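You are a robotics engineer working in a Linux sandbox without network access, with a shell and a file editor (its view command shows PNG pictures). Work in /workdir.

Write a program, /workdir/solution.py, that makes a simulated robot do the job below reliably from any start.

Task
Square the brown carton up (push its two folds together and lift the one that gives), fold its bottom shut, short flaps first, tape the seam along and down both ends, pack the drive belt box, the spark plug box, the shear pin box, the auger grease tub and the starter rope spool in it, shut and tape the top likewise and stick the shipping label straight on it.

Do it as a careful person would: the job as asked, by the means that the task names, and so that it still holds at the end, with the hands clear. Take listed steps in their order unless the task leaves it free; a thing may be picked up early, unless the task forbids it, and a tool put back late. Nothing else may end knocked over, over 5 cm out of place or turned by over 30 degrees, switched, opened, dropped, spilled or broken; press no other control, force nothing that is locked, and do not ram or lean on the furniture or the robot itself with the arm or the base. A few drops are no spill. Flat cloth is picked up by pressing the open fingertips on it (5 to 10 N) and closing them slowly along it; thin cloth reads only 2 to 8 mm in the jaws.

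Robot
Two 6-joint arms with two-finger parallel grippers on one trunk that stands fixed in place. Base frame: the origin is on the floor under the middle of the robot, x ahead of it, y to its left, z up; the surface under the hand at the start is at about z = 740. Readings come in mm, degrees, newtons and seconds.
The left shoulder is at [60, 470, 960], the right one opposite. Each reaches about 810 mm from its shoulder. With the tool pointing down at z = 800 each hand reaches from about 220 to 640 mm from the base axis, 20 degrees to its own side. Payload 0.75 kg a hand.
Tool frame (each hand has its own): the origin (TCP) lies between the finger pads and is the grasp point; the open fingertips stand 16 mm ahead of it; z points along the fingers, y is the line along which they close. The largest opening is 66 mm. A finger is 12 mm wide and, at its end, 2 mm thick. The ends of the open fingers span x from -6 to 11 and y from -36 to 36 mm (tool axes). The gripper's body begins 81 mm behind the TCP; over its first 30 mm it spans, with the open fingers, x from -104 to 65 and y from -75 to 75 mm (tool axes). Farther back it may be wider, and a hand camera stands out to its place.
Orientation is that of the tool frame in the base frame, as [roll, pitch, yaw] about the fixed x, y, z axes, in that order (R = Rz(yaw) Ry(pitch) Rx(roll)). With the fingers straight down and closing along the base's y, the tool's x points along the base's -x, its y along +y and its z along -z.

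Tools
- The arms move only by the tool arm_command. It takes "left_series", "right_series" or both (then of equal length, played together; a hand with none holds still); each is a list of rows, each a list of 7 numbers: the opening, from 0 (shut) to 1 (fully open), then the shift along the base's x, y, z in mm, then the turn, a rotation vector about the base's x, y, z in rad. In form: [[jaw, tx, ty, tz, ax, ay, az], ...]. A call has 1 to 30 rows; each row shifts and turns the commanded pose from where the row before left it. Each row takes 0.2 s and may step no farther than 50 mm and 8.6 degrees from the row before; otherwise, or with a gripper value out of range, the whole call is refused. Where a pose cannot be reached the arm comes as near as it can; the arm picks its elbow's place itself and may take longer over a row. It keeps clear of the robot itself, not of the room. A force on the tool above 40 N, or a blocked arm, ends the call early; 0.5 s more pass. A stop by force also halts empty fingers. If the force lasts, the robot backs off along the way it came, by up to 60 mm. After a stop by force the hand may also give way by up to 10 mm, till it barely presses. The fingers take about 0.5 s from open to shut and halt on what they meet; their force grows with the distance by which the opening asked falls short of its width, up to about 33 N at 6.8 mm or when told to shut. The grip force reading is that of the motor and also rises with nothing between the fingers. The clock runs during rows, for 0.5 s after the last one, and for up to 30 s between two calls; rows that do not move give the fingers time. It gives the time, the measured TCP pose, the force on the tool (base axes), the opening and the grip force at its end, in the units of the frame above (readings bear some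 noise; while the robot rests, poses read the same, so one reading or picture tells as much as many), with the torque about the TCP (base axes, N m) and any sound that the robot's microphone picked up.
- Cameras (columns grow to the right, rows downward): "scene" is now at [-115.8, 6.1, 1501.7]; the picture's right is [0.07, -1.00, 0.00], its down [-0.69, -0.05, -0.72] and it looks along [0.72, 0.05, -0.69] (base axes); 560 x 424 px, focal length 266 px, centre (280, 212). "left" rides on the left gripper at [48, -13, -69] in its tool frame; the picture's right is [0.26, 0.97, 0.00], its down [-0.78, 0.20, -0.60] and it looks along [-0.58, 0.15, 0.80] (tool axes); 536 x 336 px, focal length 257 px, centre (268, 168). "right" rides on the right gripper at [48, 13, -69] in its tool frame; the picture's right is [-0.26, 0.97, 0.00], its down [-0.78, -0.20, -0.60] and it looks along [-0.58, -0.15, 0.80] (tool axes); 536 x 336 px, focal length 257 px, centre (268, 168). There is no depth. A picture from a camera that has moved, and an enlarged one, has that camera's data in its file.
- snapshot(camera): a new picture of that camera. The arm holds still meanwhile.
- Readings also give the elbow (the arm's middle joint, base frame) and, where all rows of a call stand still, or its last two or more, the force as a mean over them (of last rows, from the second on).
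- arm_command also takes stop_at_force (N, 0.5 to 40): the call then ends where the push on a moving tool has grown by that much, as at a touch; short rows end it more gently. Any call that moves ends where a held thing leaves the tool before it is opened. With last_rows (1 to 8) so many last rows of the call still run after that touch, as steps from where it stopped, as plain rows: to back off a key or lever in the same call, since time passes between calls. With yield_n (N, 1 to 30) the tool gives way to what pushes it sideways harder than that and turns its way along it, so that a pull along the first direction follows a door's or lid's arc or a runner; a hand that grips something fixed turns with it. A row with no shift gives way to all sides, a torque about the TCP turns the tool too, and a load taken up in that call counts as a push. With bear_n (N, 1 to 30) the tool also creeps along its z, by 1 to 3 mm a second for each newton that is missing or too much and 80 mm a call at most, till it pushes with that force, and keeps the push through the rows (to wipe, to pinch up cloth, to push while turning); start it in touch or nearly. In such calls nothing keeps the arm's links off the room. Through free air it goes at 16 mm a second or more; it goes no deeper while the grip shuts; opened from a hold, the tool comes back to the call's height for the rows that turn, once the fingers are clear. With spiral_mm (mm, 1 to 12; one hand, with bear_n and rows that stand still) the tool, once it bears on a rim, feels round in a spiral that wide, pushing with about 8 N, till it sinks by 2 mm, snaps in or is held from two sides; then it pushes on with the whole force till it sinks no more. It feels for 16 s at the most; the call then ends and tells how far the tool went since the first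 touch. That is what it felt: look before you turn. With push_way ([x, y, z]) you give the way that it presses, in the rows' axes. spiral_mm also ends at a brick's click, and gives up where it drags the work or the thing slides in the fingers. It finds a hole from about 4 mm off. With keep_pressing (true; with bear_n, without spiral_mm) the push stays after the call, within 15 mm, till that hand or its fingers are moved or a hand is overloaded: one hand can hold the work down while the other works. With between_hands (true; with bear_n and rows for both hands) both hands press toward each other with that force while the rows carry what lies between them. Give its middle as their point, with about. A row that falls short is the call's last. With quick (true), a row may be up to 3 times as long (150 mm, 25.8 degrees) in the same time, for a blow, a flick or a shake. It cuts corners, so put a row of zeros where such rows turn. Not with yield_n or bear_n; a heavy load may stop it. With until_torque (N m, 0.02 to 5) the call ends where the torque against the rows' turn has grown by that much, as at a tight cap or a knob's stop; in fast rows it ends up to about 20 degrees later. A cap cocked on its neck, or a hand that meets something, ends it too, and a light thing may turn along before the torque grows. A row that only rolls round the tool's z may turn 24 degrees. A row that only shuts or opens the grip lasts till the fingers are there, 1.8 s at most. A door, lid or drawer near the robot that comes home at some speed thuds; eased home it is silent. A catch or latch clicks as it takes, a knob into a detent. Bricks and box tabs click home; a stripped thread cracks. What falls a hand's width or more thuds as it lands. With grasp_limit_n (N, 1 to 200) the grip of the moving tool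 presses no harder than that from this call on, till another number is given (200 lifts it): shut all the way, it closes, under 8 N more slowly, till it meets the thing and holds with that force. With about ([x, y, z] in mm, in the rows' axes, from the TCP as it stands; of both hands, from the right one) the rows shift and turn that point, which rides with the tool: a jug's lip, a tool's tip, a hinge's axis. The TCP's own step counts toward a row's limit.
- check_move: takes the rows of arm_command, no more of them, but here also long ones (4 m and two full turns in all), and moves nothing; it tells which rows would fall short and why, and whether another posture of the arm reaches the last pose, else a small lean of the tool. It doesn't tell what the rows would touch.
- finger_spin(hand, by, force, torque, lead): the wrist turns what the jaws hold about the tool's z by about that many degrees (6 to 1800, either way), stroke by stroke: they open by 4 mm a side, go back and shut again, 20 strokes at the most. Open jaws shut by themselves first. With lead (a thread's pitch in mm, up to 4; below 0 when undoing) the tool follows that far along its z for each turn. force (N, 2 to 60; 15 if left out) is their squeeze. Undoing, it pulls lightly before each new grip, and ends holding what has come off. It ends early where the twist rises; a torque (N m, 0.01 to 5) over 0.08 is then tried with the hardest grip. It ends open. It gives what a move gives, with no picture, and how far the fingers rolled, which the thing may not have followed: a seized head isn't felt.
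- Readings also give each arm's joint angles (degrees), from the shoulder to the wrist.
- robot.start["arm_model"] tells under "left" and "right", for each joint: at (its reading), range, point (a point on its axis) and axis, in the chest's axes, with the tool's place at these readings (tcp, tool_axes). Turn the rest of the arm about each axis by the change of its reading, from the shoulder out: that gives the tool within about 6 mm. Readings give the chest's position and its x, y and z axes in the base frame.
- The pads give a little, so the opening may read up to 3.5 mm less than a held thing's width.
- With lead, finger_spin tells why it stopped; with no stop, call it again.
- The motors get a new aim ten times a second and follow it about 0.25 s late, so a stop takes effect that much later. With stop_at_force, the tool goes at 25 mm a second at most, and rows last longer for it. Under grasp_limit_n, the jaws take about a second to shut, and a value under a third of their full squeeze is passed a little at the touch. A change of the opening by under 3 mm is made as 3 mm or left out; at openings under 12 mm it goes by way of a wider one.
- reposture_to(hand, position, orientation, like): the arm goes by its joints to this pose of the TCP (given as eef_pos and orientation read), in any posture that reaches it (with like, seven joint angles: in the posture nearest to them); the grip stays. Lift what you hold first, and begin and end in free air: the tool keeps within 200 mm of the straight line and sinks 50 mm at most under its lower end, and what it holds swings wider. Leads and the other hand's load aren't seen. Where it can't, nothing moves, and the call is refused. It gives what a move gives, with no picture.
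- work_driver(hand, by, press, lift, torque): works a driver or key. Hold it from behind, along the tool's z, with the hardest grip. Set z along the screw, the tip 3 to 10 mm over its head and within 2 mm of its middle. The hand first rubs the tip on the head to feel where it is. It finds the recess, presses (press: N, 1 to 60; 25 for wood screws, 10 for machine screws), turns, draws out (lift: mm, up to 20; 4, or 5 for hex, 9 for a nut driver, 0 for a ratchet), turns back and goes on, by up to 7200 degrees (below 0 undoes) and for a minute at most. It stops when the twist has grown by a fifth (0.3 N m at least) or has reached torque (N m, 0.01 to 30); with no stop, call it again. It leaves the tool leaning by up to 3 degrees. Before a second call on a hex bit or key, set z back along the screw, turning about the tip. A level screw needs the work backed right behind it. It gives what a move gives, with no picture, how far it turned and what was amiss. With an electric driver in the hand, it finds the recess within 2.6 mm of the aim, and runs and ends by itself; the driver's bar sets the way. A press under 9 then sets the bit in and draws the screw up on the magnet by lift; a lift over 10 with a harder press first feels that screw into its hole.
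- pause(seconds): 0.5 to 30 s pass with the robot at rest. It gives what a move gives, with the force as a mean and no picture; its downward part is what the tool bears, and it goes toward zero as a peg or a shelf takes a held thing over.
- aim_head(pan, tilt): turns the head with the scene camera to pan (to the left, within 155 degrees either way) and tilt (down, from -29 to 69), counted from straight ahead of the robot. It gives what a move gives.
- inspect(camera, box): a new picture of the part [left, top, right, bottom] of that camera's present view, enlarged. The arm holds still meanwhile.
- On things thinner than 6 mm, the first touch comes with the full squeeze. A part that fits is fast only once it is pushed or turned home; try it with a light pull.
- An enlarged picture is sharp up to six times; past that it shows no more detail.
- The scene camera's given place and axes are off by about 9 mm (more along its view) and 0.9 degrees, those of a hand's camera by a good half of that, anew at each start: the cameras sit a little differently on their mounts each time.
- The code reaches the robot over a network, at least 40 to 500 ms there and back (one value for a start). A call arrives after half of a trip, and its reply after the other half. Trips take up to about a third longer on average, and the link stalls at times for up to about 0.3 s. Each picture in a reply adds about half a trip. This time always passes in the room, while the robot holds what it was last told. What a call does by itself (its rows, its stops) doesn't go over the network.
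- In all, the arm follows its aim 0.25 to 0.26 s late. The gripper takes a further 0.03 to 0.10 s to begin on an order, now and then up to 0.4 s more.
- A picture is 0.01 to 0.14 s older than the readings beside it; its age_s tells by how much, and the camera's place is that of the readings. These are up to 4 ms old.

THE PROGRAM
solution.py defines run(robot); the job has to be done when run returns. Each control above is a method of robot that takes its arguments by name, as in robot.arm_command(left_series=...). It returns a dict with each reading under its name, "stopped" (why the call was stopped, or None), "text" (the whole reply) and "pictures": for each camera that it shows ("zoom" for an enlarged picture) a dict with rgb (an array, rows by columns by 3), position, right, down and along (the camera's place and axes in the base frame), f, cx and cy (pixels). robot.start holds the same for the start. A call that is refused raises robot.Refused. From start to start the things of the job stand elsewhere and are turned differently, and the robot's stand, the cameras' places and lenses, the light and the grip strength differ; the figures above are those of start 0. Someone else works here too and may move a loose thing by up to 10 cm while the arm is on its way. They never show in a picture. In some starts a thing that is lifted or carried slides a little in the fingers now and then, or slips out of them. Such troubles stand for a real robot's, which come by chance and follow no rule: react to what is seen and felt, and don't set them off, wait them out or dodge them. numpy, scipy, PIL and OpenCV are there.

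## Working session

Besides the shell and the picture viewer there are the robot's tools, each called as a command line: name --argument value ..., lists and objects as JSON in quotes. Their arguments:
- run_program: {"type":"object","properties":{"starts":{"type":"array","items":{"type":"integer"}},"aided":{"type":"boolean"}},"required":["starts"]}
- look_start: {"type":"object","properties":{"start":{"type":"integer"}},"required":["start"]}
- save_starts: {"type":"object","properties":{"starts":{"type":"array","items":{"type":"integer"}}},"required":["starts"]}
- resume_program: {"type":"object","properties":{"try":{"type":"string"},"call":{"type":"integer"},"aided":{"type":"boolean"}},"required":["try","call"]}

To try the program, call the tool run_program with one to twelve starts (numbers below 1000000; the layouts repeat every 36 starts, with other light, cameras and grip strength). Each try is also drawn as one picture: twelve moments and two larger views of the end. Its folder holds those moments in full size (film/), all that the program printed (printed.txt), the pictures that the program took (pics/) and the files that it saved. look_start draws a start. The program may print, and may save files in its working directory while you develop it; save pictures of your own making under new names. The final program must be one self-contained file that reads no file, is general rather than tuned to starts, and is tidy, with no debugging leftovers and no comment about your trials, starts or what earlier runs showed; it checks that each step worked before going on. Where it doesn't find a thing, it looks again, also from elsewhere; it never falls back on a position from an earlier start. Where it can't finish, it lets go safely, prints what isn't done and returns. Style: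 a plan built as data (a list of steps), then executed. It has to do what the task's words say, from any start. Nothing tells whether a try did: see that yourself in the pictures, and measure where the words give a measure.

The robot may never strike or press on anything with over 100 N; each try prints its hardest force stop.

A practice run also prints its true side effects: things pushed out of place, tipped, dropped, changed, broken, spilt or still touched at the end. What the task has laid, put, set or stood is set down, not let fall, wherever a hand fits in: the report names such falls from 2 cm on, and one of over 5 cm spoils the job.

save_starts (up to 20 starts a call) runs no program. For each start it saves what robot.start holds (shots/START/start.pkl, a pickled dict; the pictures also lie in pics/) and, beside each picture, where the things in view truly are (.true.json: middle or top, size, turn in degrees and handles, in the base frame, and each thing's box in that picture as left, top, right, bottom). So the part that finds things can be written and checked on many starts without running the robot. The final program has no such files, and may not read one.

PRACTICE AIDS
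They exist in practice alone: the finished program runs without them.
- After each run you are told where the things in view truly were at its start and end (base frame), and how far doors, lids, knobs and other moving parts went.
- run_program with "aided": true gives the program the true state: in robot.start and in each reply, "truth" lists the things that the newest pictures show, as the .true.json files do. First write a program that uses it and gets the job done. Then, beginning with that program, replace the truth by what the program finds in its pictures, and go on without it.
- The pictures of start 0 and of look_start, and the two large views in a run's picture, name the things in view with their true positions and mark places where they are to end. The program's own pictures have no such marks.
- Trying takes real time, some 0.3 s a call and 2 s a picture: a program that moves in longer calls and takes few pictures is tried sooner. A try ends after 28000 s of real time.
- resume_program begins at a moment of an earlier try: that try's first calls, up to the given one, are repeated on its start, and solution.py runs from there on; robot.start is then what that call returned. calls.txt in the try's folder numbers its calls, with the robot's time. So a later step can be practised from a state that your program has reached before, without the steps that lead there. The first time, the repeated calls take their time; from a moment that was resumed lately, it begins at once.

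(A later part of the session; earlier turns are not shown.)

View /workdir/v/a.png

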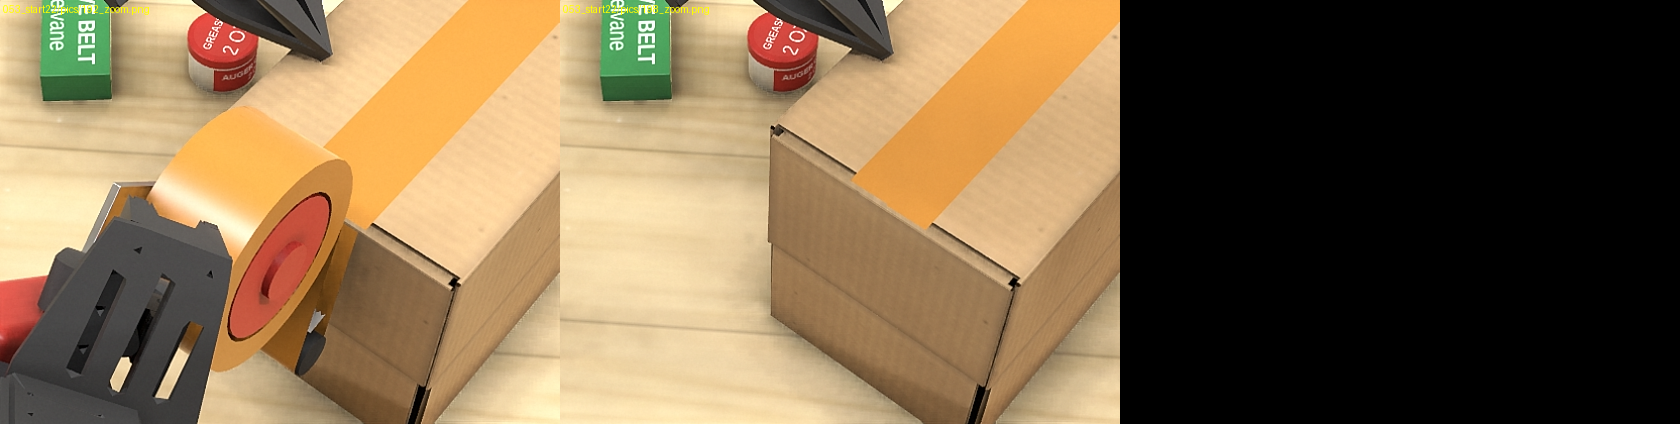

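```bash
cd /workdir && ls && ls src && wc -l src/*.py && cat b.sh show.sh && ls runs | tail -5
```

```text
b.sh
fr.py
jh.py
lay.py
mock.py
mont.py
ortho.py
pics
runs
scan2.py
scan_tape.py
shots
show.sh
showm.sh
solution.py
src
st.py
st2.py
start0
v
dev.py
e1.py
e10.py
e11.py
e12.py
e13.py
e14.py
e15.py
e16.py
e17.py
e18.py
e19.py
e2.py
e3.py
e4.py
e5.py
e6.py
e7.py
e8.py
e9.py
gun.py
kin.py
rig.py
x0.py
xbody.py
   87 src/dev.py
   20 src/e1.py
   42 src/e10.py
   69 src/e11.py
   19 src/e12.py
   25 src/e13.py
   31 src/e14.py
   25 src/e15.py
   28 src/e16.py
   50 src/e17.py
   50 src/e18.py
   20 src/e19.py
   17 src/e2.py
   23 src/e3.py
   20 src/e4.py
   18 src/e5.py
   10 src/e6.py
   65 src/e7.py
   21 src/e8.py
   29 src/e9.py
   14 src/gun.py
  153 src/kin.py
  172 src/rig.py
   65 src/x0.py
  124 src/xbody.py
 1197 total
#!/bin/bash
# [R=try] b.sh parts...
cd /workdir; cat src/kin.py src/rig.py src/dev.py $(for a in "$@"; do echo src/$a.py; done) > solution.py
if [ -n "$R" ]; then python3 -c "
import base64,zlib,glob
print('STATES =',repr(base64.b64encode(zlib.compress(open(glob.glob('runs/$R*/states.pkl')[0],'rb').read()))))" >> solution.py; fi
python3 -c "import ast;ast.parse(open('solution.py').read())"
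#!/bin/bash
# show.sh [cols] [scale] [glob]
d=$(ls -d runs/* | tail -1); date; echo $d; cat $d/log.txt | cut -c1-${W:-260}; tail -5 $d/printed.txt | cut -c1-300
python3 mont.py v/a.png ${1:-3} ${2:-1} $(ls $d/pics/${3:-*}.png | grep -v /000_)
049_start22
050_start22
051_start22
052_start22
053_start22
```

```bash
cd /workdir && cat src/kin.py src/rig.py src/dev.py
```

```text
import numpy as np
from scipy.spatial.transform import Rotation

# ---------------------------------------------------------------- geometry

X, Y, Z = np.eye(3)
HANDS = ('left', 'right')
TABLE = 740.0
TIP = 16.0


def vec(*v):
    return np.array(v, float)


def unit(v):
    v = np.asarray(v, float)
    return v / np.linalg.norm(v)


def turn(axis, degrees):
    return Rotation.from_rotvec(unit(axis) * np.radians(degrees)).as_matrix()


def rotvec(R):
    return Rotation.from_matrix(R).as_rotvec()


def from_rotvec(v):
    return Rotation.from_rotvec(v).as_matrix()


def heading(degrees):
    return vec(np.cos(np.radians(degrees)), np.sin(np.radians(degrees)), 0)


def azimuth(v):
    return float(np.degrees(np.arctan2(v[1], v[0])))


def wrap(a, period=360.0):
    return (a + period / 2) % period - period / 2


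def axes(z, y):
    """Tool orientation with the fingers along z, closing (as nearly as can be) along y."""
    z = unit(z)
    y = unit(np.asarray(y, float) - z * (np.asarray(y, float) @ z))
    return np.column_stack([np.cross(y, z), y, z])


class Pose:
    """A rigid placement: position p (mm) and orientation R."""

    def __init__(self, p, R=np.eye(3)):
        self.p, self.R = np.array(p, float), np.array(R, float)

    def __matmul__(self, other):
        if isinstance(other, Pose):
            return Pose(self.p + self.R @ other.p, self.R @ other.R)
        return self.p + np.asarray(other, float) @ self.R.T

    def inv(self):
        return Pose(-self.R.T @ self.p, self.R.T)

    def shifted(self, d):
        return Pose(self.p + d, self.R)

    def turned(self, axis, degrees, about):
        Q = turn(axis, degrees)
        return Pose(about + Q @ (self.p - about), Q @ self.R)

    def toward(self, other, t):
        return Pose(self.p + t * (other.p - self.p), from_rotvec(t * rotvec(other.R @ self.R.T)) @ self.R)

    def gap(self, other):
        return np.linalg.norm(other.p - self.p), np.degrees(np.linalg.norm(rotvec(other.R @ self.R.T)))


def tip_pose(point, R):
    """Tool pose that puts the middle of the fingertips at a point."""
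    return Pose(np.asarray(point, float) - TIP * R[:, 2], R)


# ---------------------------------------------------------------- arm kinematics

SHOULDER = {'left': vec(60, 470, 960), 'right': vec(60, -470, 960)}
MIRROR = {'left': vec(-1, 1, 1, -1, 1, -1), 'right': np.ones(6)}
UPPER, UPPER_LEAN, FORE, HAND = 305.85, 11.227, 300.0, 199.7
JOINT_LOW = vec(-175, -104, 2, -175, -105, -175)
JOINT_HIGH = vec(175, 70, 178, 175, 126, 175)
WRIST_TO_TOOL = np.array([[0, 0, 1.0], [0, 1, 0], [-1, 0, 0]])


def about_axis(i, degrees):
    c, s = np.cos(np.radians(degrees)), np.sin(np.radians(degrees))
    j, k = (i + 1) % 3, (i + 2) % 3
    R = np.eye(3)
    R[j, j], R[j, k], R[k, j], R[k, k] = c, -s, s, c
    return R


def forward(hand, joints):
    """Tool pose, elbow and wrist for six joint angles."""
    q = np.asarray(joints, float) * MIRROR[hand]
    waist = about_axis(2, q[0])
    elbow = SHOULDER[hand] + waist @ about_axis(1, q[1] + UPPER_LEAN) @ Z * UPPER
    fore = waist @ about_axis(1, q[1] + q[2] - 90)
    wrist = elbow + fore[:, 0] * FORE
    R = fore @ about_axis(0, q[3]) @ about_axis(1, q[4]) @ about_axis(0, q[5]) @ WRIST_TO_TOOL
    return Pose(wrist + HAND * R[:, 2], R), elbow, wrist


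def postures(hand, pose):
    """The elbow-up joint solutions (wrist as it is, wrist flipped), limits not applied."""
    w = pose.p - HAND * pose.R[:, 2] - SHOULDER[hand]
    d = np.linalg.norm(w)
    if not 60 < d < UPPER + FORE:
        return []
    q0 = azimuth(w)
    rise = np.degrees(np.arcsin(w[2] / d))
    q1 = 90 - rise - np.degrees(np.arccos((UPPER ** 2 + d * d - FORE ** 2) / (2 * UPPER * d))) - UPPER_LEAN
    q2 = 180 - np.degrees(np.arccos((UPPER ** 2 + FORE ** 2 - d * d) / (2 * UPPER * FORE))) + UPPER_LEAN
    M = (about_axis(2, q0) @ about_axis(1, q1 + q2 - 90)).T @ pose.R @ WRIST_TO_TOOL.T
    q4 = np.degrees(np.arccos(np.clip(M[0, 0], -1, 1)))
    q3 = np.degrees(np.arctan2(M[1, 0], -M[2, 0]))
    q5 = np.degrees(np.arctan2(M[0, 1], M[0, 2]))
    return [vec(q0, q1, q2, q3, q4, q5) * MIRROR[hand],
            vec(q0, q1, q2, wrap(q3 + 180), -q4, wrap(q5 + 180)) * MIRROR[hand]]


def slack(q):
    """Degrees left to the nearest joint limit, or to the outstretched elbow."""
    return float(min((q - JOINT_LOW).min(), (JOINT_HIGH - q).min(), q[2] - UPPER_LEAN - 8))


def follow(hand, q, poses):
    """Joint angles along a dense list of poses, continuing from q; None where a pose is out of reach."""
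    out = []
    for pose in poses:
        options = [q + wrap(s - q) for s in postures(hand, pose)]
        if not options:
            return None
        q = min(options, key=lambda s: np.abs(s - q).sum())
        out.append(q)
    return np.array(out)


def jacobian(hand, q):
    """TCP shift (mm) and turn (rad) for each degree of each joint, as columns."""
    here = forward(hand, q)[0]
    moved = [forward(hand, q + 0.01 * e)[0] for e in np.eye(6)]
    return np.array([np.r_[m.p - here.p, rotvec(m.R @ here.R.T)] / 0.01 for m in moved]).T


# ---------------------------------------------------------------- moving the arms

FRICTION = vec(0.17, 0.93, 0.38, 0.2, 0.22, 0.15)
COMPLIANCE = vec(0.3, 0.25, 0.22, 0.5, 0.3, 2.0)
OPENING = 66.0


class Stuck(Exception):
    """A step cannot be done or did not work."""


def give(hand, q, force):
    """Degrees by which each joint has to be told to go beyond its place for the tool to push with a force."""
    return COMPLIANCE * np.degrees(force @ jacobian(hand, q)[:3]) / 1000 if np.any(force) else np.zeros(6)


def subdivide(starts, paths, step, turn_step):
    """Poses for each hand, a row apart, that pass the hands' waypoints together."""
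    dense = {h: [] for h in paths}
    here = dict(starts)
    for i in range(max(len(p) for p in paths.values())):
        goals = {h: p[min(i, len(p) - 1)] for h, p in paths.items()}
        gaps = [here[h].gap(goals[h]) for h in paths]
        n = max(1, int(np.ceil(max(max(d / step, a / turn_step) for d, a in gaps) - 1e-6)))
        for h in paths:
            dense[h] += [here[h].toward(goals[h], (k + 1) / n) for k in range(n)]
        here = goals
    return dense


def ease(hand, q, poses):
    """Degrees to spare along poses, from joint limits and the straight wrist; negative if they cannot be followed."""
    dense = subdivide({hand: poses[0]}, {hand: poses}, 40, 10)[hand]
    path = follow(hand, q, dense)
    if path is None:
        return -180.0
    return min(min(slack(s), s[4] * np.sign(path[0][4]) - 8) for s in path)


class Rig:
    """The two arms. Goals are true poses; the joints' friction is made up for in the rows."""

    def __init__(self, robot):
        self.robot = robot
        self.reply = dict(robot.start)
        self.aim = {h: self.read(h) for h in HANDS}
        self.lag = {h: np.zeros(6) for h in HANDS}
        self.strain = {h: np.zeros(6) for h in HANDS}
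        self.jaw = {h: 1.0 for h in HANDS}
        self.pressing = {h: False for h in HANDS}
        self.load = {h: 0.0 for h in HANDS}

    def call(self, name, **arguments):
        self.reply.update({'stopped': None, 'pictures': {}, **getattr(self.robot, name)(**arguments)})
        return self.reply

    def read(self, hand):
        angles = self.reply[hand + '_orientation']
        return Pose(self.reply[hand + '_eef_pos'], Rotation.from_euler('xyz', angles, degrees=True).as_matrix())

    def joints(self, hand):
        return np.delete(self.reply[hand + '_joint angles'], 2)

    def force(self, hand):
        return vec(*self.reply[hand + '_contact_force'])

    def width(self, hand):
        return self.reply[hand + '_width']

    def to_reading(self, hand, pose, q):
        return pose

    def from_reading(self, hand, pose, q):
        return pose

    def pose(self, hand):
        return self.from_reading(hand, self.read(hand), self.joints(hand))

    def goal(self, hand):
        """Where the hand is told to be: beyond what it touches while it presses."""
        return self.from_reading(hand, self.aim[hand], self.joints(hand)) if self.pressing[hand] else self.pose(hand)

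    def rows(self, hand, poses, push):
        """Rows through true poses that build up a push on the way; with each, the state that it leaves."""
        start = self.aim[hand] if self.pressing[hand] else self.read(hand)
        q = follow(hand, self.joints(hand), [start])
        q = self.joints(hand) if q is None else q[0]
        lag, strain = self.lag[hand], self.strain[hand]
        before = forward(hand, q + strain + lag)[0]
        out = []
        for i, pose in enumerate(poses):
            aim = self.to_reading(hand, pose, q)
            path = follow(hand, q, [aim])
            if path is None or slack(path[0]) < -4:
                raise Stuck(f'the {hand} hand cannot reach {np.round(pose.p)}')
            was = q + strain
            q = path[0]
            strain = strain + (give(hand, q, push + self.load[hand] * Z) - strain) / max(1, min(3, len(poses)) - i)
            lag = np.clip(lag + 6 * (q + strain - was), -FRICTION, FRICTION)
            after = forward(hand, q + strain + lag)[0]
            shift, spin = after.p - before.p, rotvec(after.R @ before.R.T)
            share = min(1.0, 49.5 / max(np.linalg.norm(shift), 1e-9), 0.149 / max(np.linalg.norm(spin), 1e-9))
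            before = before.toward(after, share)
            out.append(([float(v) for v in (self.jaw[hand], *(share * shift), *(share * spin))], aim, lag, strain))
        return out

    def move(self, paths, step=30.0, turn_step=6.5, push=None, jaws=None, rest=0, **options):
        """Moves the hands along straight lines through waypoints; push gives the force (N) of each hand that is in touch."""
        paths = {h: p if isinstance(p, list) else [p] for h, p in paths.items()}
        push = push or {}
        for h, width in (jaws or {}).items():
            self.jaw[h] = float(np.clip(width / OPENING, 0, 1))
        for h in (*push, *(jaws or {})):
            paths.setdefault(h, [self.goal(h)])
        dense = subdivide({h: self.goal(h) for h in paths}, paths, step, turn_step)
        plans = {h: self.rows(h, dense[h] + dense[h][-1:] * rest, push.get(h, np.zeros(3))) for h in paths}
        count = len(next(iter(plans.values())))
        for i in range(0, count, 30):
            self.call('arm_command', **{h + '_series': [r[0] for r in plans[h][i:i + 30]] for h in paths}, **options)
            for h in paths:
                _, self.aim[h], self.lag[h], self.strain[h] = plans[h][min(i + 30, count) - 1]
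                self.pressing[h] = h in push
            if self.reply['stopped']:
                for h in HANDS:
                    self.pressing[h], self.lag[h], self.strain[h] = False, np.zeros(6), np.zeros(6)
                break
        return self.reply['stopped']

    def shift(self, shifts, **options):
        return self.move({h: self.goal(h).shifted(d) for h, d in shifts.items()}, **options)

    def settle(self, goals, within=2.5, tries=2):
        """Corrects free hands until they read within some millimetres of their goals."""
        for _ in range(tries):
            off = {h: g for h, g in goals.items() if self.pose(h).gap(g)[0] > within or self.pose(h).gap(g)[1] > 2}
            if not off:
                break
            self.move(off)

    def posture_for(self, hand, poses, either_way=True):
        """Picks the way round (the jaws are alike) and the wrist posture that suit a whole path; gives (poses, joints)."""
        now, best = self.joints(hand), None
        for way in (poses, [p.turned(p.R[:, 2], 180, p.p) for p in poses])[:1 + either_way]:
            for q in postures(hand, way[0]):
                spare = ease(hand, q, way)
                cost = -min(spare, 25) + 0.04 * np.abs(q - now)[3:].sum() + 8 * (q[4] < 0) + 1000 * (spare < 0)
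                if best is None or cost < best[0]:
                    best = cost, way, q
        if best is None or best[0] > 500:
            raise Stuck(f'the {hand} hand has no posture for {np.round(poses[0].p)}')
        return best[1:]

    def fly(self, targets, jaws=None):
        """Takes free hands to (pose, joints) by their joints."""
        paths = {}
        for h, (pose, q) in targets.items():
            now = self.joints(h)
            if q[4] * now[4] < 0 or min(abs(q[4]), abs(now[4])) < 8:
                aim = self.to_reading(h, pose, q)
                self.call('reposture_to', hand=h, position=[float(v) for v in aim.p],
                          orientation=[float(v) for v in Rotation.from_matrix(aim.R).as_euler('xyz', degrees=True)],
                          like=[float(v) for v in np.insert(q, 2, 0)])
                self.pressing[h], self.lag[h] = False, FRICTION * np.sign(q - now)
                paths[h] = [pose] * 12
            else:
                between = [now + (q - now) * (k + 1) / 12 for k in range(11)]
                paths[h] = [self.from_reading(h, forward(h, s)[0], s) for s in between] + [pose]
        for h in paths:
            paths[h] = paths[h] if paths[h][0] is not paths[h][-1] or len(paths) > 1 else paths[h][:1]
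        return self.move(paths, step=38, turn_step=7.5, jaws=jaws)

import pickle, time
np.set_printoptions(precision=1, suppress=True, linewidth=200)
def log(*a):
    with open('log.txt', 'a') as f: print(*a, file=f)
def short(name):
    return ''.join(w[0] for w in name.split()[2:]).upper()
def pproj(p, X):
    d = np.array(X, float) - p['position']; z = d @ p['along']
    return p['cx'] + p['f'] * (d @ p['right']) / z, p['cy'] + p['f'] * (d @ p['down']) / z
class Dev(Rig):
    def __init__(s, robot):
        super().__init__(robot); s.n = 0; s.T = {}; s.tag = 'start'; s.hist = []; s.shown = None
        s.jaw = {h: min(1.0, s.width(h) / 66) if s.reply[h + '_finger_force'] < 3 else 0.0 for h in HANDS}
        s.states = {}; s.keep = {}
        if 'STATES' in globals() and 'MOCK' not in globals():
            import base64, zlib
            S = pickle.loads(zlib.decompress(base64.b64decode(STATES)))
            s.states = {t: v for t, v in S.items() if t <= s.reply['clock'] + 0.05}
            if s.states:
                t = max(s.states); log('state of', t); v = pickle.loads(s.states[t])
                s.aim = {h: Pose(*a) for h, a in v.pop('aim').items()}; s.__dict__.update(v)
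        s.note()
    def call(s, name, **kw):
        r = super().call(name, **kw); s.n += 1
        for t in r.get('truth', []): s.T[t['name']] = t
        s.hist.append((s.n, name, s.tag, {k: v for k, v in r.items() if k != 'pictures'}))
        if 'short' in r['text']: log('   TEXT', [l for l in r['text'].split('\n') if 'short' in l][0][:200])
        return r
    def move(s, paths, **kw):
        r = super().move(paths, **kw)
        s.hist[-1][3]['cmd'] = {h: (follow(h, s.joints(h), [s.aim[h]])[0], s.lag[h], s.strain[h]) for h in HANDS if s.pressing[h]}
        s.note(list(paths) + [h for h in HANDS if h not in paths and (h in (kw.get('jaws') or {}) or h in (kw.get('push') or {}))]); return r
    def note(s, hs=()):
        for t in s.reply.get('truth', []): s.T[t['name']] = t
        pickle.dump(s.hist, open('hist.pkl', 'wb'))
        s.states[s.reply['clock']] = pickle.dumps(dict(aim={h: (a.p, a.R) for h, a in s.aim.items()}, **{k: getattr(s, k) for k in ('lag', 'strain', 'jaw', 'pressing', 'load', 'T', 'keep')}))
        pickle.dump(s.states, open('states.pkl', 'wb'))
        o = f"#{s.n} t{s.reply['clock']:.0f} {s.tag}"
        for h in hs:
            m = s.read(h); c = s.aim[h]; I = lambda v: ' '.join('%d' % round(x) for x in v)
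            o += f" |{h[0]} {I(m.p)} e {I(m.p - c.p)} F {I(s.force(h))} w{s.width(h):.0f}"
        if s.reply.get('stopped'): o += ' STOP ' + str(s.reply['stopped'])[:90]
        tr = s.reply.get('truth', [])
        w = ' '.join(f"{short(t['name'])}={t['now']:.0f}" for t in sorted(tr, key=lambda t: t['name']) if 'now' in t and 'carton' in t['name'] and abs(t['now']) > 2.2 and short(t['name']) != 'BW')
        for t in tr:
            if t['name'] in ('brown carton', 'red tape gun'): w += f" {t['name'].split()[-1][:3]} {' '.join('%d' % v for v in t['centre'])} y{t['yaw']:.0f} t{t['tilt']}"
        if w != s.shown: o += ' || ' + w
        s.shown = w
        for l in s.reply['text'].split('\n'):
            if 'sound' in l.lower() or 'heard' in l.lower(): o += ' ' + l
        log(o)
    def wait(s, t):
        s.call('pause', seconds=t); s.note()
    def zoom(s, X, w, cam='scene'):
        if cam == 'scene':
            if not hasattr(s, 'sc'): s.sc = s.robot.start.get('pictures', {}).get('scene') or s.call('snapshot', camera=cam)['pictures'][cam]
            p = s.sc
        else: p = s.call('snapshot', camera=cam)['pictures'][cam]
        u, v = pproj(p, X); H, W = p['rgb'].shape[:2]
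        u = np.clip(u, w, W - w); v = np.clip(v, w * H / W, H - w * H / W)
        s.call('inspect', camera=cam, box=[int(u - w), int(v - w * H / W), int(u + w), int(v + w * H / W)])
    def snap(s, cam):
        s.call('snapshot', camera=cam)
    def start(s, jaws=None, either_way=True, **paths):
        """choose postures for whole paths, fly to their first poses, give the paths"""
        plan = {h: s.posture_for(h, p, either_way) for h, p in paths.items()}
        log('   posture', {h: (q.round().astype(int).tolist(), round(ease(h, q, p))) for h, (p, q) in plan.items()})
        s.fly({h: (p[0], q) for h, (p, q) in plan.items()}, jaws)
        s.settle({h: p[0] for h, (p, q) in plan.items()}, tries=1)
        return {h: p for h, (p, q) in plan.items()}
    def carton(s, flat=False):
        """frame: x = bottom to top, y = to the left wall, z = front to back; origin on the front wall's outer face"""
        V = {t['name'][13:]: t for t in s.reply['truth'] if t['name'].startswith('brown carton')}
        n = next(-vec(*V[k]['axis']) for k in ('left wall', 'back wall', 'right wall') if k in V)
        if flat: n[2] = 0
        k, sg = next((k, sg) for k, sg in (('front bottom flap', 1), ('front top flap', -1), ('back bottom flap', -1), ('back top flap', 1)) if k in V)
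        u = sg * vec(*V[k]['axis']); n = unit(n); u = unit(u - n * (u @ n)); R = np.column_stack([n, u, np.cross(n, u)])
        if '' in V: return Pose(vec(*V['']['centre']) - 1.6 * R[:, 2], R)
        return Pose(vec(*V['inside']['top']) - R @ vec(-45, 0, 77.6), R)
    def angle(s):
        V = {t['name'][13:]: t for t in s.reply['truth'] if t['name'].startswith('brown carton')}
        return V['left wall']['now'] if 'left wall' in V else V['right wall']['now'] if 'right wall' in V else 180 - V['back wall']['now']
def finger_pose(point, R, side, width=66):
    return Pose(np.asarray(point, float) - TIP * R[:, 2] - side * (width / 2 + 1) * R[:, 1], R)
def cosd(a): return np.cos(np.radians(a))
def sind(a): return np.sin(np.radians(a))
```

```bash
cd /workdir && for f in e10 e11 e14 e15 e17 e18 e19; do echo "### $f"; cat src/$f.py; done
```

```text
### e10
def square(b):
    C = b.carton(True); n, u = C.R[:, 0], C.R[:, 1]
    P = lambda f, s, z: C @ vec(f, s, z)
    RL = lambda a: axes(-u * sind(a) - Z * cosd(a), u)
    RR = lambda a: axes(u * sind(a) - Z * cosd(a), u)
    hook = lambda p, a, w=66: Pose(p - RR(a) @ vec(0, -w / 2, TIP), RR(a))
    b.tag = 'above'
    b.start(jaws={'left': 0, 'right': 66}, either_way=False, left=[tip_pose(P(0, 126, 40), RL(25))], right=[hook(P(0, -276, 40), 20)])
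    b.tag = 'down'
    b.move({'left': tip_pose(P(0, 126, 0), RL(25)), 'right': hook(P(0, -276, 0), 20)}, step=12)
    b.move({}, push={'left': -4 * Z, 'right': -4 * Z}, rest=2)
    b.move({'right': b.pose('right').shifted(7.5 * Z)}, rest=2)
    b.tag = 'in'
    b.move({'left': b.pose('left').shifted(-14 * u), 'right': b.pose('right').shifted(16 * u)}, step=6, push={'left': -3 * Z - 8 * u, 'right': 8 * u})
    A = b.pose('left') @ vec(0, 0, TIP); D = b.pose('right') @ vec(0, -33, TIP)
    slide = lambda t: -0.7 * 150 * (1 - cosd(min(t, 86))) * u
    at = lambda t: D + 150 * (u * (1 - cosd(t)) + Z * (sind(t) - sind(2))) + slide(t)
    def toward(t):
        return unit(u * (220 + 150 * cosd(t)) - Z * 150 * sind(t))
    lean = lambda t: np.interp(t, [20, 90], [20, 25])
    b.tag = 'lift'
    for t, F in ((6, 12), (12, 12), (22, 10), (35, 7), (50, 5), (68, 5), (86, 5)):
        b.tag = f't{t}'
        b.move({'left': tip_pose(A + slide(t) + Z * (t > 20) * 2, RL(np.interp(t, [30, 75], [25, 36]))), 'right': hook(at(t), lean(t))}, step=8,
               push={'left': -F * (toward(t) @ u) * u, 'right': F * toward(t)})
    b.zoom(P(0, -100, 60), 100)
    b.tag = 'bear'
    b.move({}, push={'right': 4 * u - 14 * Z}, rest=2)
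    b.tag = 'left out'
    b.move({'left': b.pose('left').shifted(70 * u + 30 * Z)})
    b.move({'left': b.pose('left').shifted(90 * u + 120 * Z)})
    for t in (95, 105, 120, 135):
        b.tag = f't{t}'
        b.move({'right': hook(at(t), 25)}, step=8, push={'right': 4 * u * (t < 110) - 14 * Z})
    b.zoom(P(0, -100, 60), 100)
    b.tag = 'back'
    b.move({'right': [hook(at(t), 25) for t in (120, 105, 90, 75)]}, step=12, push={'right': 0 * Z})
    b.move({'right': b.pose('right').shifted(-20 * u + 50 * Z)})
    b.zoom(P(0, -100, 60), 100)
def run(robot):
    b = Dev(robot); b.wait(0.5)
    square(b)
### e11
def centre(b):
    C = b.carton(); t = b.angle()
    return Pose(C @ vec(0, -75 * cosd(t), 3.2 + 75 * sind(t)), C.R)
WORK = vec(350, -30, 0); SEAM = 145
def tumble(b):
    C = centre(b); n, u = C.R[:, 0], C.R[:, 1]
    if 'MOCK' in globals(): C = Pose(vec(377, -44, 818), C.R)
    t = 82
    H = C @ vec(-50.5, -75 * cosd(t), 75 * sind(t) + 1.6)
    d = n * cosd(35) + u * sind(35)
    G = tip_pose(H - 56 * n, axes(d, Z))
    hold = C.inv() @ G
    bent = G.turned(u, 10, H); bent = bent.turned(u, 10, bent.p)
    near = bent.shifted(-18 * Z * 0); far = near.shifted(-45 * near.R[:, 2])
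    up = Pose(WORK + (740 + 126.5) * Z, turn(Z, SEAM + 90) @ turn(Y, 90))
    def mid(tilt, yaw, z, k):
        return Pose(vec(*(C.p + k * (up.p - C.p))[:2], 740 + z), turn(Z, yaw * wrap(SEAM + 90 - azimuth(n))) @ turn(u, tilt) @ C.R)
    keys = [mid(20, 0, 125, 0), mid(45, 0.1, 170, 0), mid(70, 0.45, 185, 0.4), mid(90, 1, 170, 1), up]
    b.tag = 'above'
    P = b.start(jaws={'right': 56}, right=[far.shifted(40 * Z), far, near] + [k @ hold for k in keys])['right']
    b.tag = 'in'
    b.move({'right': P[1]}); b.settle({'right': P[1]})
    b.move({'right': P[2]}, step=15)
    b.tag = 'pinch'
    b.move({}, jaws={'right': 0}, rest=3)
    b.tag = 'carry'
    b.move({'right': P[3:7]}, step=20)
    b.move({'right': P[7]}, step=10, push={'right': -3 * Z})
    b.tag = 'out'
    b.move({}, jaws={'right': 40}, rest=3)
    b.move({'right': P[7].shifted(-50 * P[7].R[:, 2])})
def rim(b):
    """x along the seam toward near-left, z up, origin in the middle of the rim"""
    if 'MOCK' in globals(): return Pose(WORK + 917 * Z, turn(Z, SEAM))
    V = {t['name'][13:]: t for t in b.reply['truth'] if t['name'].startswith('brown carton')}
    V = {**{k[13:]: t for k, t in b.T.items() if k.startswith('brown carton')}, **V}
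    C = centre(b)
    az = SEAM + wrap(azimuth(C.R[:, 1]) - SEAM, 180)
    return Pose(C.p + 50.5 * Z, turn(Z, az))
def flap_pose(W, out, half, drop, a, r, lean, along=0, side=0, close=None):
    """fingertip on the outer face of a flap whose wall faces `out`, bent in by a"""
    o = W.R @ out; t = np.cross(Z, o)
    H = W.p + o * half - drop * Z + along * t
    p = H + r * (Z * cosd(a) - o * sind(a)) + 3 * (o * cosd(a) + Z * sind(a))
    return tip_pose(p, turn(o, side) @ axes(-o * sind(lean) - Z * cosd(lean), o if close is None else close))
def shorts(b):
    W = rim(b); log('rim', W.p, azimuth(W.R[:, 0]))
    out = {'left': X, 'right': -X}
    keys = [(-22, 95, 15), (-22, 64, 15), (0, 60, 15), (30, 58, 15), (60, 58, 15), (90, 52, 15), (100, 45, 15), (60, 55, 22), (15, 105, 22)]
    b.tag = 'short above'
    P = b.start(jaws={'left': 0, 'right': 0}, **{h: [flap_pose(W, out[h], 111.6, 4, *k, side=(h == 'right') * np.interp(k[0], [30, 90], [20, 5])) for k in keys] for h in HANDS})
    for i in range(1, len(keys)):
        b.tag = f'short {keys[i]}'
        b.move({h: P[h][i] for h in HANDS}, step=12)
        if i in (6, 8): b.zoom(W.p, 110)
def longs(b):
    W = rim(b); log('rim', W.p, azimuth(W.R[:, 0]))
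    out = {'left': -Y, 'right': Y}
    keys = [(-25, 95, 45), (-15, 60, 45), (0, 58, 45), (15, 58, 45), (30, 58, 45), (45, 55, 45), (60, 52, 45), (75, 50, 42), (88, 50, 42)]
    b.tag = 'long above'
    b.move({h: b.pose(h).shifted(60 * Z + 50 * Y * (1 if h == 'left' else -1)) for h in HANDS})
    P = b.start(jaws={'left': 0, 'right': 0}, **{h: [flap_pose(W, out[h], 76.6, 0, *k, side=-20 if h == 'left' else 20) for k in keys] for h in HANDS})
    for i in range(1, len(keys)):
        b.tag = f'long {keys[i]}'
        if b.move({h: P[h][i] for h in HANDS}, step=12): break
        if i in (4, 6, 8): b.zoom(W.p, 110)
def run(robot):
    b = Dev(robot); b.wait(0.5)
    tumble(b); shorts(b); longs(b)
### e14
def face_pose(W, out, half, drop, a, r, lean, along=0, side=0, face=1):
    """closed fingertips, closing along the hinge, camera inward, on the outer (1) or inner (-1) face of a flap"""
    o = W.R @ out; t = np.cross(Z, o)
    H = W.p + o * half - drop * Z + along * t
    p = H + r * (Z * cosd(a) - o * sind(a)) + face * 6 * (o * cosd(a) + Z * sind(a))
    return tip_pose(p, turn(o, side) @ axes(-o * sind(lean) - Z * cosd(lean), t))
def spread(b):
    W = rim(b); log('rim', W.p, azimuth(W.R[:, 0]))
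    out = {'left': -Y, 'right': Y}
    keys = [(10, 105, 25), (16, 62, 25), (-10, 60, 25), (-40, 60, 25), (-65, 60, 25), (-90, 58, 25), (-60, 60, 25), (-30, 110, 25)]
    b.tag = 'spread above'
    b.move({h: b.pose(h).shifted(40 * Z + 60 * Y * (1 if h == 'left' else -1)) for h in HANDS})
    P = b.start(jaws={'left': 0, 'right': 0}, either_way=False, **{h: [face_pose(W, out[h], 76.6, 0, *k, side=-15 if h == 'left' else 10, face=-1) for k in keys] for h in HANDS})
    for i in range(1, len(keys)):
        b.tag = f'spread {keys[i]}'
        if b.move({h: P[h][i] for h in HANDS}, step=12): break
        if i in (5, 7): b.zoom(W.p, 110)
def overbend(b):
    W = rim(b); log('rim', W.p, azimuth(W.R[:, 0]))
    out = {'left': X, 'right': -X}
    keys = [(-35, 125, 15), (10, 95, 15), (40, 58, 15), (70, 55, 15), (100, 55, 15), (120, 55, 8), (135, 55, 3), (150, 55, 0), (162, 55, -3), (130, 50, 5), (90, 45, 15), (20, 90, 15)]
    b.tag = 'short above'
    b.move({h: b.pose(h).shifted(90 * Y * (1 if h == 'left' else -1)) for h in HANDS})
    P = b.start(jaws={'left': 0, 'right': 0}, either_way=False, **{h: [face_pose(W, out[h], 111.6, 4, *k, side=(h == 'right') * 12) for k in keys] for h in HANDS})
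    for i in range(1, len(keys)):
        b.tag = f'short {keys[i]}'
        b.move({h: P[h][i] for h in HANDS}, step=12)
        if i in (8, 11): b.zoom(W.p, 110)
def run(robot):
    b = Dev(robot); b.wait(0.5)
    spread(b); overbend(b)
### e15
def longs2(b):
    W = rim(b); log('rim', W.p, azimuth(W.R[:, 0]))
    out = {'left': -Y, 'right': Y}
    keys = [(-45, 100, 45), (-35, 58, 45), (0, 55, 45), (15, 55, 45), (30, 55, 45), (45, 52, 45), (60, 50, 45), (75, 48, 42), (88, 48, 42), (40, 60, 45), (0, 110, 45)]
    b.tag = 'long above'
    b.move({h: b.pose(h).shifted(30 * Z + 80 * Y * (1 if h == 'left' else -1)) for h in HANDS})
    P = b.start(jaws={'left': 0, 'right': 0}, **{h: [flap_pose(W, out[h], 76.6, 0, *k, side=-20 if h == 'left' else 20) for k in keys] for h in HANDS})
    for i in range(1, len(keys)):
        b.tag = f'long {keys[i]}'
        if b.move({h: P[h][i] for h in HANDS}, step=12): break
        if i in (8, 10): b.zoom(W.p, 110)
def press(b):
    W = rim(b); log('rim', W.p, azimuth(W.R[:, 0]))
    m = W.R[:, 0]; R = axes(-m * sind(30) - Z * cosd(30), W.R[:, 1])
    b.tag = 'press above'
    b.move({'right': b.pose('right').shifted(-170 * Y + 30 * Z)})
    P = b.start(jaws={'left': 66}, left=[tip_pose(W @ vec(35, 0, z), R) for z in (80, 3)])['left']
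    b.tag = 'press'
    b.move({'left': P[1]}, step=10, push={'left': -12 * Z}, rest=2)
    b.zoom(W.p, 110); b.snap('left')
def run(robot):
    b = Dev(robot); b.wait(0.5)
    longs2(b); press(b)
    g = b.T.get('red tape gun'); log(g)
    if g: b.zoom(g['centre'], 60)
### e17
DROOP = 52; GRIP_A = -55
HELD = Pose([GRIP_A - 146.6, 33.5, -9.4], axes(X * sind(DROOP) - Z * cosd(DROOP), -Y))
def gun_lying(g):
    R = turn(Z, g['yaw']); return Pose(vec(*g['centre']) + R @ vec(141.5, -50.5, 0), R)
def use(W, x, z, phi, y=0):
    """tool pose for the roller centre at (x, y, z) in the rim frame; phi < 0 leans the handle ahead"""
    return W @ Pose([x, y, z], np.column_stack([-Z, -X, Y]) @ turn(Z, -phi)) @ HELD
def inhand(b):
    if 'MOCK' in globals(): return
    g = b.T['red tape gun']; P = b.pose('right').inv()
    log('   gun in tool: centre', P @ vec(*g['centre']), 'handle', P @ vec(*g['handles'][0]), 'tilt', g['tilt'])
def roller(b, W):
    if 'MOCK' in globals(): return ''
    g = b.T['red tape gun']; c, h = vec(*g['centre']), vec(*g['handles'][0]); P = b.pose('right')
    G = P @ HELD.inv()
    return f"   roller read {W.inv() @ G.p} centre err {W.R.T @ (c - G @ vec(-141.5, 50.5, 0))} handle err {W.R.T @ (h - G @ vec(-234.5, 33.1, 0))} q {b.joints('right').round()}"
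def take_gun(b):
    b.tag = 'gun look'
    if 'red tape gun' not in b.T and 'MOCK' not in globals():
        b.start(right=[Pose([330, -440, 980], axes(-Z, Y))], either_way=False); b.snap('right')
    G = gun_lying(b.T.get('red tape gun', dict(centre=[374, -416, 769], yaw=10)))
    P = G @ tip_pose(vec(GRIP_A - 141.5, 33.5, 753 - 769), axes(-Z, -Y))
    q5 = postures('right', P)[0][5]
    off = max(0, abs(q5) - 167) * np.sign(q5)
    P = P.turned(Z, off, P.p); log('q5', q5, off, postures('right', P)[0])
    b.tag = 'gun above'
    b.start(jaws={'right': 50}, either_way=False, right=[P.shifted(70 * Z), P])
    b.move({'right': P}, step=15); b.settle({'right': P}, within=1.5, tries=1)
    b.tag = 'grip'; b.move({}, jaws={'right': 0}, rest=4)
    b.load["right"] = 4.5; b.snap("right")
    arc = [P.shifted(P.R[:, 0] * 190 * (1 - cosd(t)) + Z * 190 * sind(t)) for t in (10, 20, 30, 40)]
    b.tag = 'gun lift'; b.move({'right': arc + [arc[-1].shifted(160 * Z)]}, step=20); inhand(b); b.snap('right')
def tape_a(b, W):
    L = 113.2 + 12
    b.tag = 'gun over'
    b.start(either_way=False, right=[use(W, -L - 50, 50, 0), use(W, -L, -60, 0), use(W, 0, 14, -10)]); inhand(b)
    b.move({'right': use(W, -L - 20, -60, 0)}, step=15); b.settle({'right': use(W, -L - 20, -60, 0)}); log(roller(b, W))
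    m = W.R[:, 0]
    b.tag = 'touch'; b.move({'right': use(W, -L, -60, 0)}, step=5, push={'right': 6 * m}, rest=2); log(roller(b, W))
    b.zoom(W @ vec(-L, 0, 0), 70)
    b.tag = 'up'; b.move({'right': use(W, -L, 0, 0)}, step=6, push={'right': 6 * m}); log(roller(b, W))
    b.tag = 'corner'; b.move({'right': use(W, -L + 4, 15, 0)}, step=4, push={'right': 4 * m}); log(roller(b, W))
    b.tag = 'corner2'; b.move({'right': use(W, -105, 14, 0)}, step=4, push={'right': 2 * m}); log(roller(b, W))
    b.tag = 'along'; b.move({'right': use(W, -20, 13.6, -5)}, step=8, push={'right': -8 * Z + 2 * m}); log(roller(b, W))
    b.zoom(W @ vec(-60, 0, 0), 70); b.snap('left')
def run(robot):
    b = Dev(robot); b.wait(0.5)
    if 'MOCK' in globals(): press(b)
    W = rim(b); log('rim', W.p, azimuth(W.R[:, 0]))
    take_gun(b); tape_a(b, W)
### e18
def true_gun(b):
    g = b.T['red tape gun']; c, h = vec(*g['centre']), vec(*g['handles'][0]); s0 = -b.pose('right').R[:, 1]
    d = unit(c - h); w = unit(np.cross(d, s0)); t = np.cross(w, d)
    R = np.column_stack([d, t, w]) @ turn(Z, -np.degrees(np.arctan2(17.4, 93)))
    return Pose(c + R @ vec(141.5, -50.5, 0), R)
def refit(b):
    global HELD
    if 'MOCK' not in globals(): HELD = true_gun(b).inv() @ b.pose('right')
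def where(b, W):
    if 'MOCK' in globals(): return
    G = W.inv() @ true_gun(b); H = true_gun(b).inv() @ b.pose('right')
    log('    roller', G.p, 'phi %.0f' % np.degrees(np.arcsin(G.R[0, 0])), 'tilt %.0f' % np.degrees(np.arcsin(G.R[1, 0])), 'droop %.0f' % np.degrees(np.arcsin(H.R[0, 2])), H.p, b.joints('right').round())
def tape(b, W):
    L = 113.2 + 12; m = W.R[:, 0]
    refit(b); b.tag = 'beside'
    b.move({'right': use(W, -L - 20, -60, 0)}, step=15); refit(b); b.settle({'right': use(W, -L - 20, -60, 0)}); where(b, W)
    b.tag = 'touch'; b.move({'right': use(W, -L, -60, 0)}, step=5, push={'right': 6 * m}, rest=2); where(b, W)
    b.tag = 'up'; b.move({'right': use(W, -L, 0, 0)}, step=6, push={'right': 6 * m}); where(b, W)
    b.tag = 'corner'; b.move({'right': use(W, -L + 4, 15, 0)}, step=4, push={'right': 4 * m}); where(b, W)
    b.tag = 'corner2'; b.move({'right': use(W, -105, 14, 0)}, step=4, push={'right': 2 * m}); where(b, W)
    for x in (-80, -50, -15):
        b.tag = f'along {x}'; b.move({'right': use(W, x, 13.6, -5)}, step=8, push={'right': -8 * Z + 2 * m}); where(b, W)
        b.snap('left')
    b.tag = 'left away'
    b.move({'left': [b.pose('left').shifted(10 * Z), b.pose('left').shifted(40 * Z + 40 * m)]}, step=8)
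    R = axes(W.R[:, 1] * sind(50) - Z * cosd(50), m)
    b.move({'left': b.pose('left').shifted(-120 * W.R[:, 1])}, jaws={'left': 0})
    P = b.start(left=[tip_pose(W @ vec(-20, -110, 50), R), tip_pose(W @ vec(-20, -55, 20), R), tip_pose(W @ vec(-20, -55, 4), R)])['left']
    b.tag = 'left hold'; b.move({'left': P[1:]}, step=12, push={'left': -15 * Z}, rest=2)
    b.zoom(W.p, 80); b.snap('left')
    for x, phi in ((20, -12), (50, -20), (80, -32), (108, -42)):
        b.tag = f'along {x}'; b.move({'right': use(W, x, 13.6, phi)}, step=8, push={'right': -8 * Z + 2 * m}); where(b, W)
    b.tag = 'edge'; b.move({'right': [use(W, 120, 12, -45), use(W, L + 2, 2, -45)]}, step=4, push={'right': -1 * Z}); where(b, W)
    b.tag = 'down'; b.move({'right': [use(W, L, -15, -48), use(W, L, -60, -48)]}, step=6, push={'right': -5 * m - 2 * Z}); where(b, W)
    b.zoom(W @ vec(L, 0, 0), 70)
    for phi in (-35, -25, -15):
        b.tag = f'cut {phi}'; b.move({'right': use(W, L, -60, phi)}, step=6, turn_step=3, push={'right': -5 * m - 2 * Z}); where(b, W)
    b.zoom(W @ vec(L, 0, 0), 70)
    b.tag = 'off'; b.move({'right': use(W, L + 30, -65, -15)}, step=6); where(b, W)
    b.zoom(W @ vec(L, 0, 0), 70)
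    b.move({'right': use(W, L + 40, 30, -15)}, step=10); where(b, W)
    b.zoom(W @ vec(L, 0, 0), 70)
    b.move({'left': b.pose('left').shifted(60 * Z)})
    b.start(left=[Pose(W @ vec(-170, -80, 60), axes(-Z + 0.8 * W.R[:, 1], m))]); b.snap('left')
def run(robot):
    b = Dev(robot); b.wait(0.5)
    if 'MOCK' in globals():
        press(b); b.start(either_way=False, right=[use(rim(b), -175, 50, 0), use(rim(b), -125, -60, 0), use(rim(b), 0, 14, -10)])
    W = rim(b); log('rim', W.p, azimuth(W.R[:, 0]))
    tape(b, W)
### e19
def run(robot):
    b = Dev(robot); b.wait(0.5)
    if 'MOCK' in globals():
        press(b); b.start(either_way=False, right=[use(rim(b), 120, -10, -40)])
    W = rim(b); m = W.R[:, 0]; L = 125.2
    refit(b)
    b.move({'left': b.pose('left').shifted(20 * Z)})
    b.tag = 'nudge'; b.move({'right': [use(W, L + 3, -15, -46), use(W, L - 70, -15, -46)]}, step=6); W = rim(b); m = W.R[:, 0]; where(b, W)
    b.move({'left': b.pose('left').shifted(-22 * Z - 15 * m)}, step=8, push={'left': -20 * Z}, rest=1)
    for z in (-15, -30, -45):
        b.tag = f'down {z}'; b.move({'right': use(W, L, z, -60)}, step=4, push={'right': -8 * m}, rest=1); where(b, W)
    b.tag = 'off'; b.move({'right': use(W, L + 25, -50, -50)}, step=6); where(b, W)
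    b.zoom(W @ vec(L, 0, -20), 46)
    for x, z, phi in ((L + 45, -50, -25), (L + 45, 0, -15), (L + 40, 50, -10), (L - 40, 100, -10)):
        b.tag = f'away {x} {z}'; b.move({'right': use(W, x, z, phi)}, step=10); where(b, W)
    b.move({'right': use(W, L - 100, 100, -10, y=150)}, step=20)
    b.zoom(W @ vec(L, 0, -20), 46)
    b.tag = 'left look'
    b.move({'left': b.pose('left').shifted(80 * Z + 30 * X)})
    b.start(jaws={"left": 66}, left=[Pose([560, -110, 910], axes(heading(-62) - 0.3 * Z, Z))], either_way=False); b.snap('left')
```

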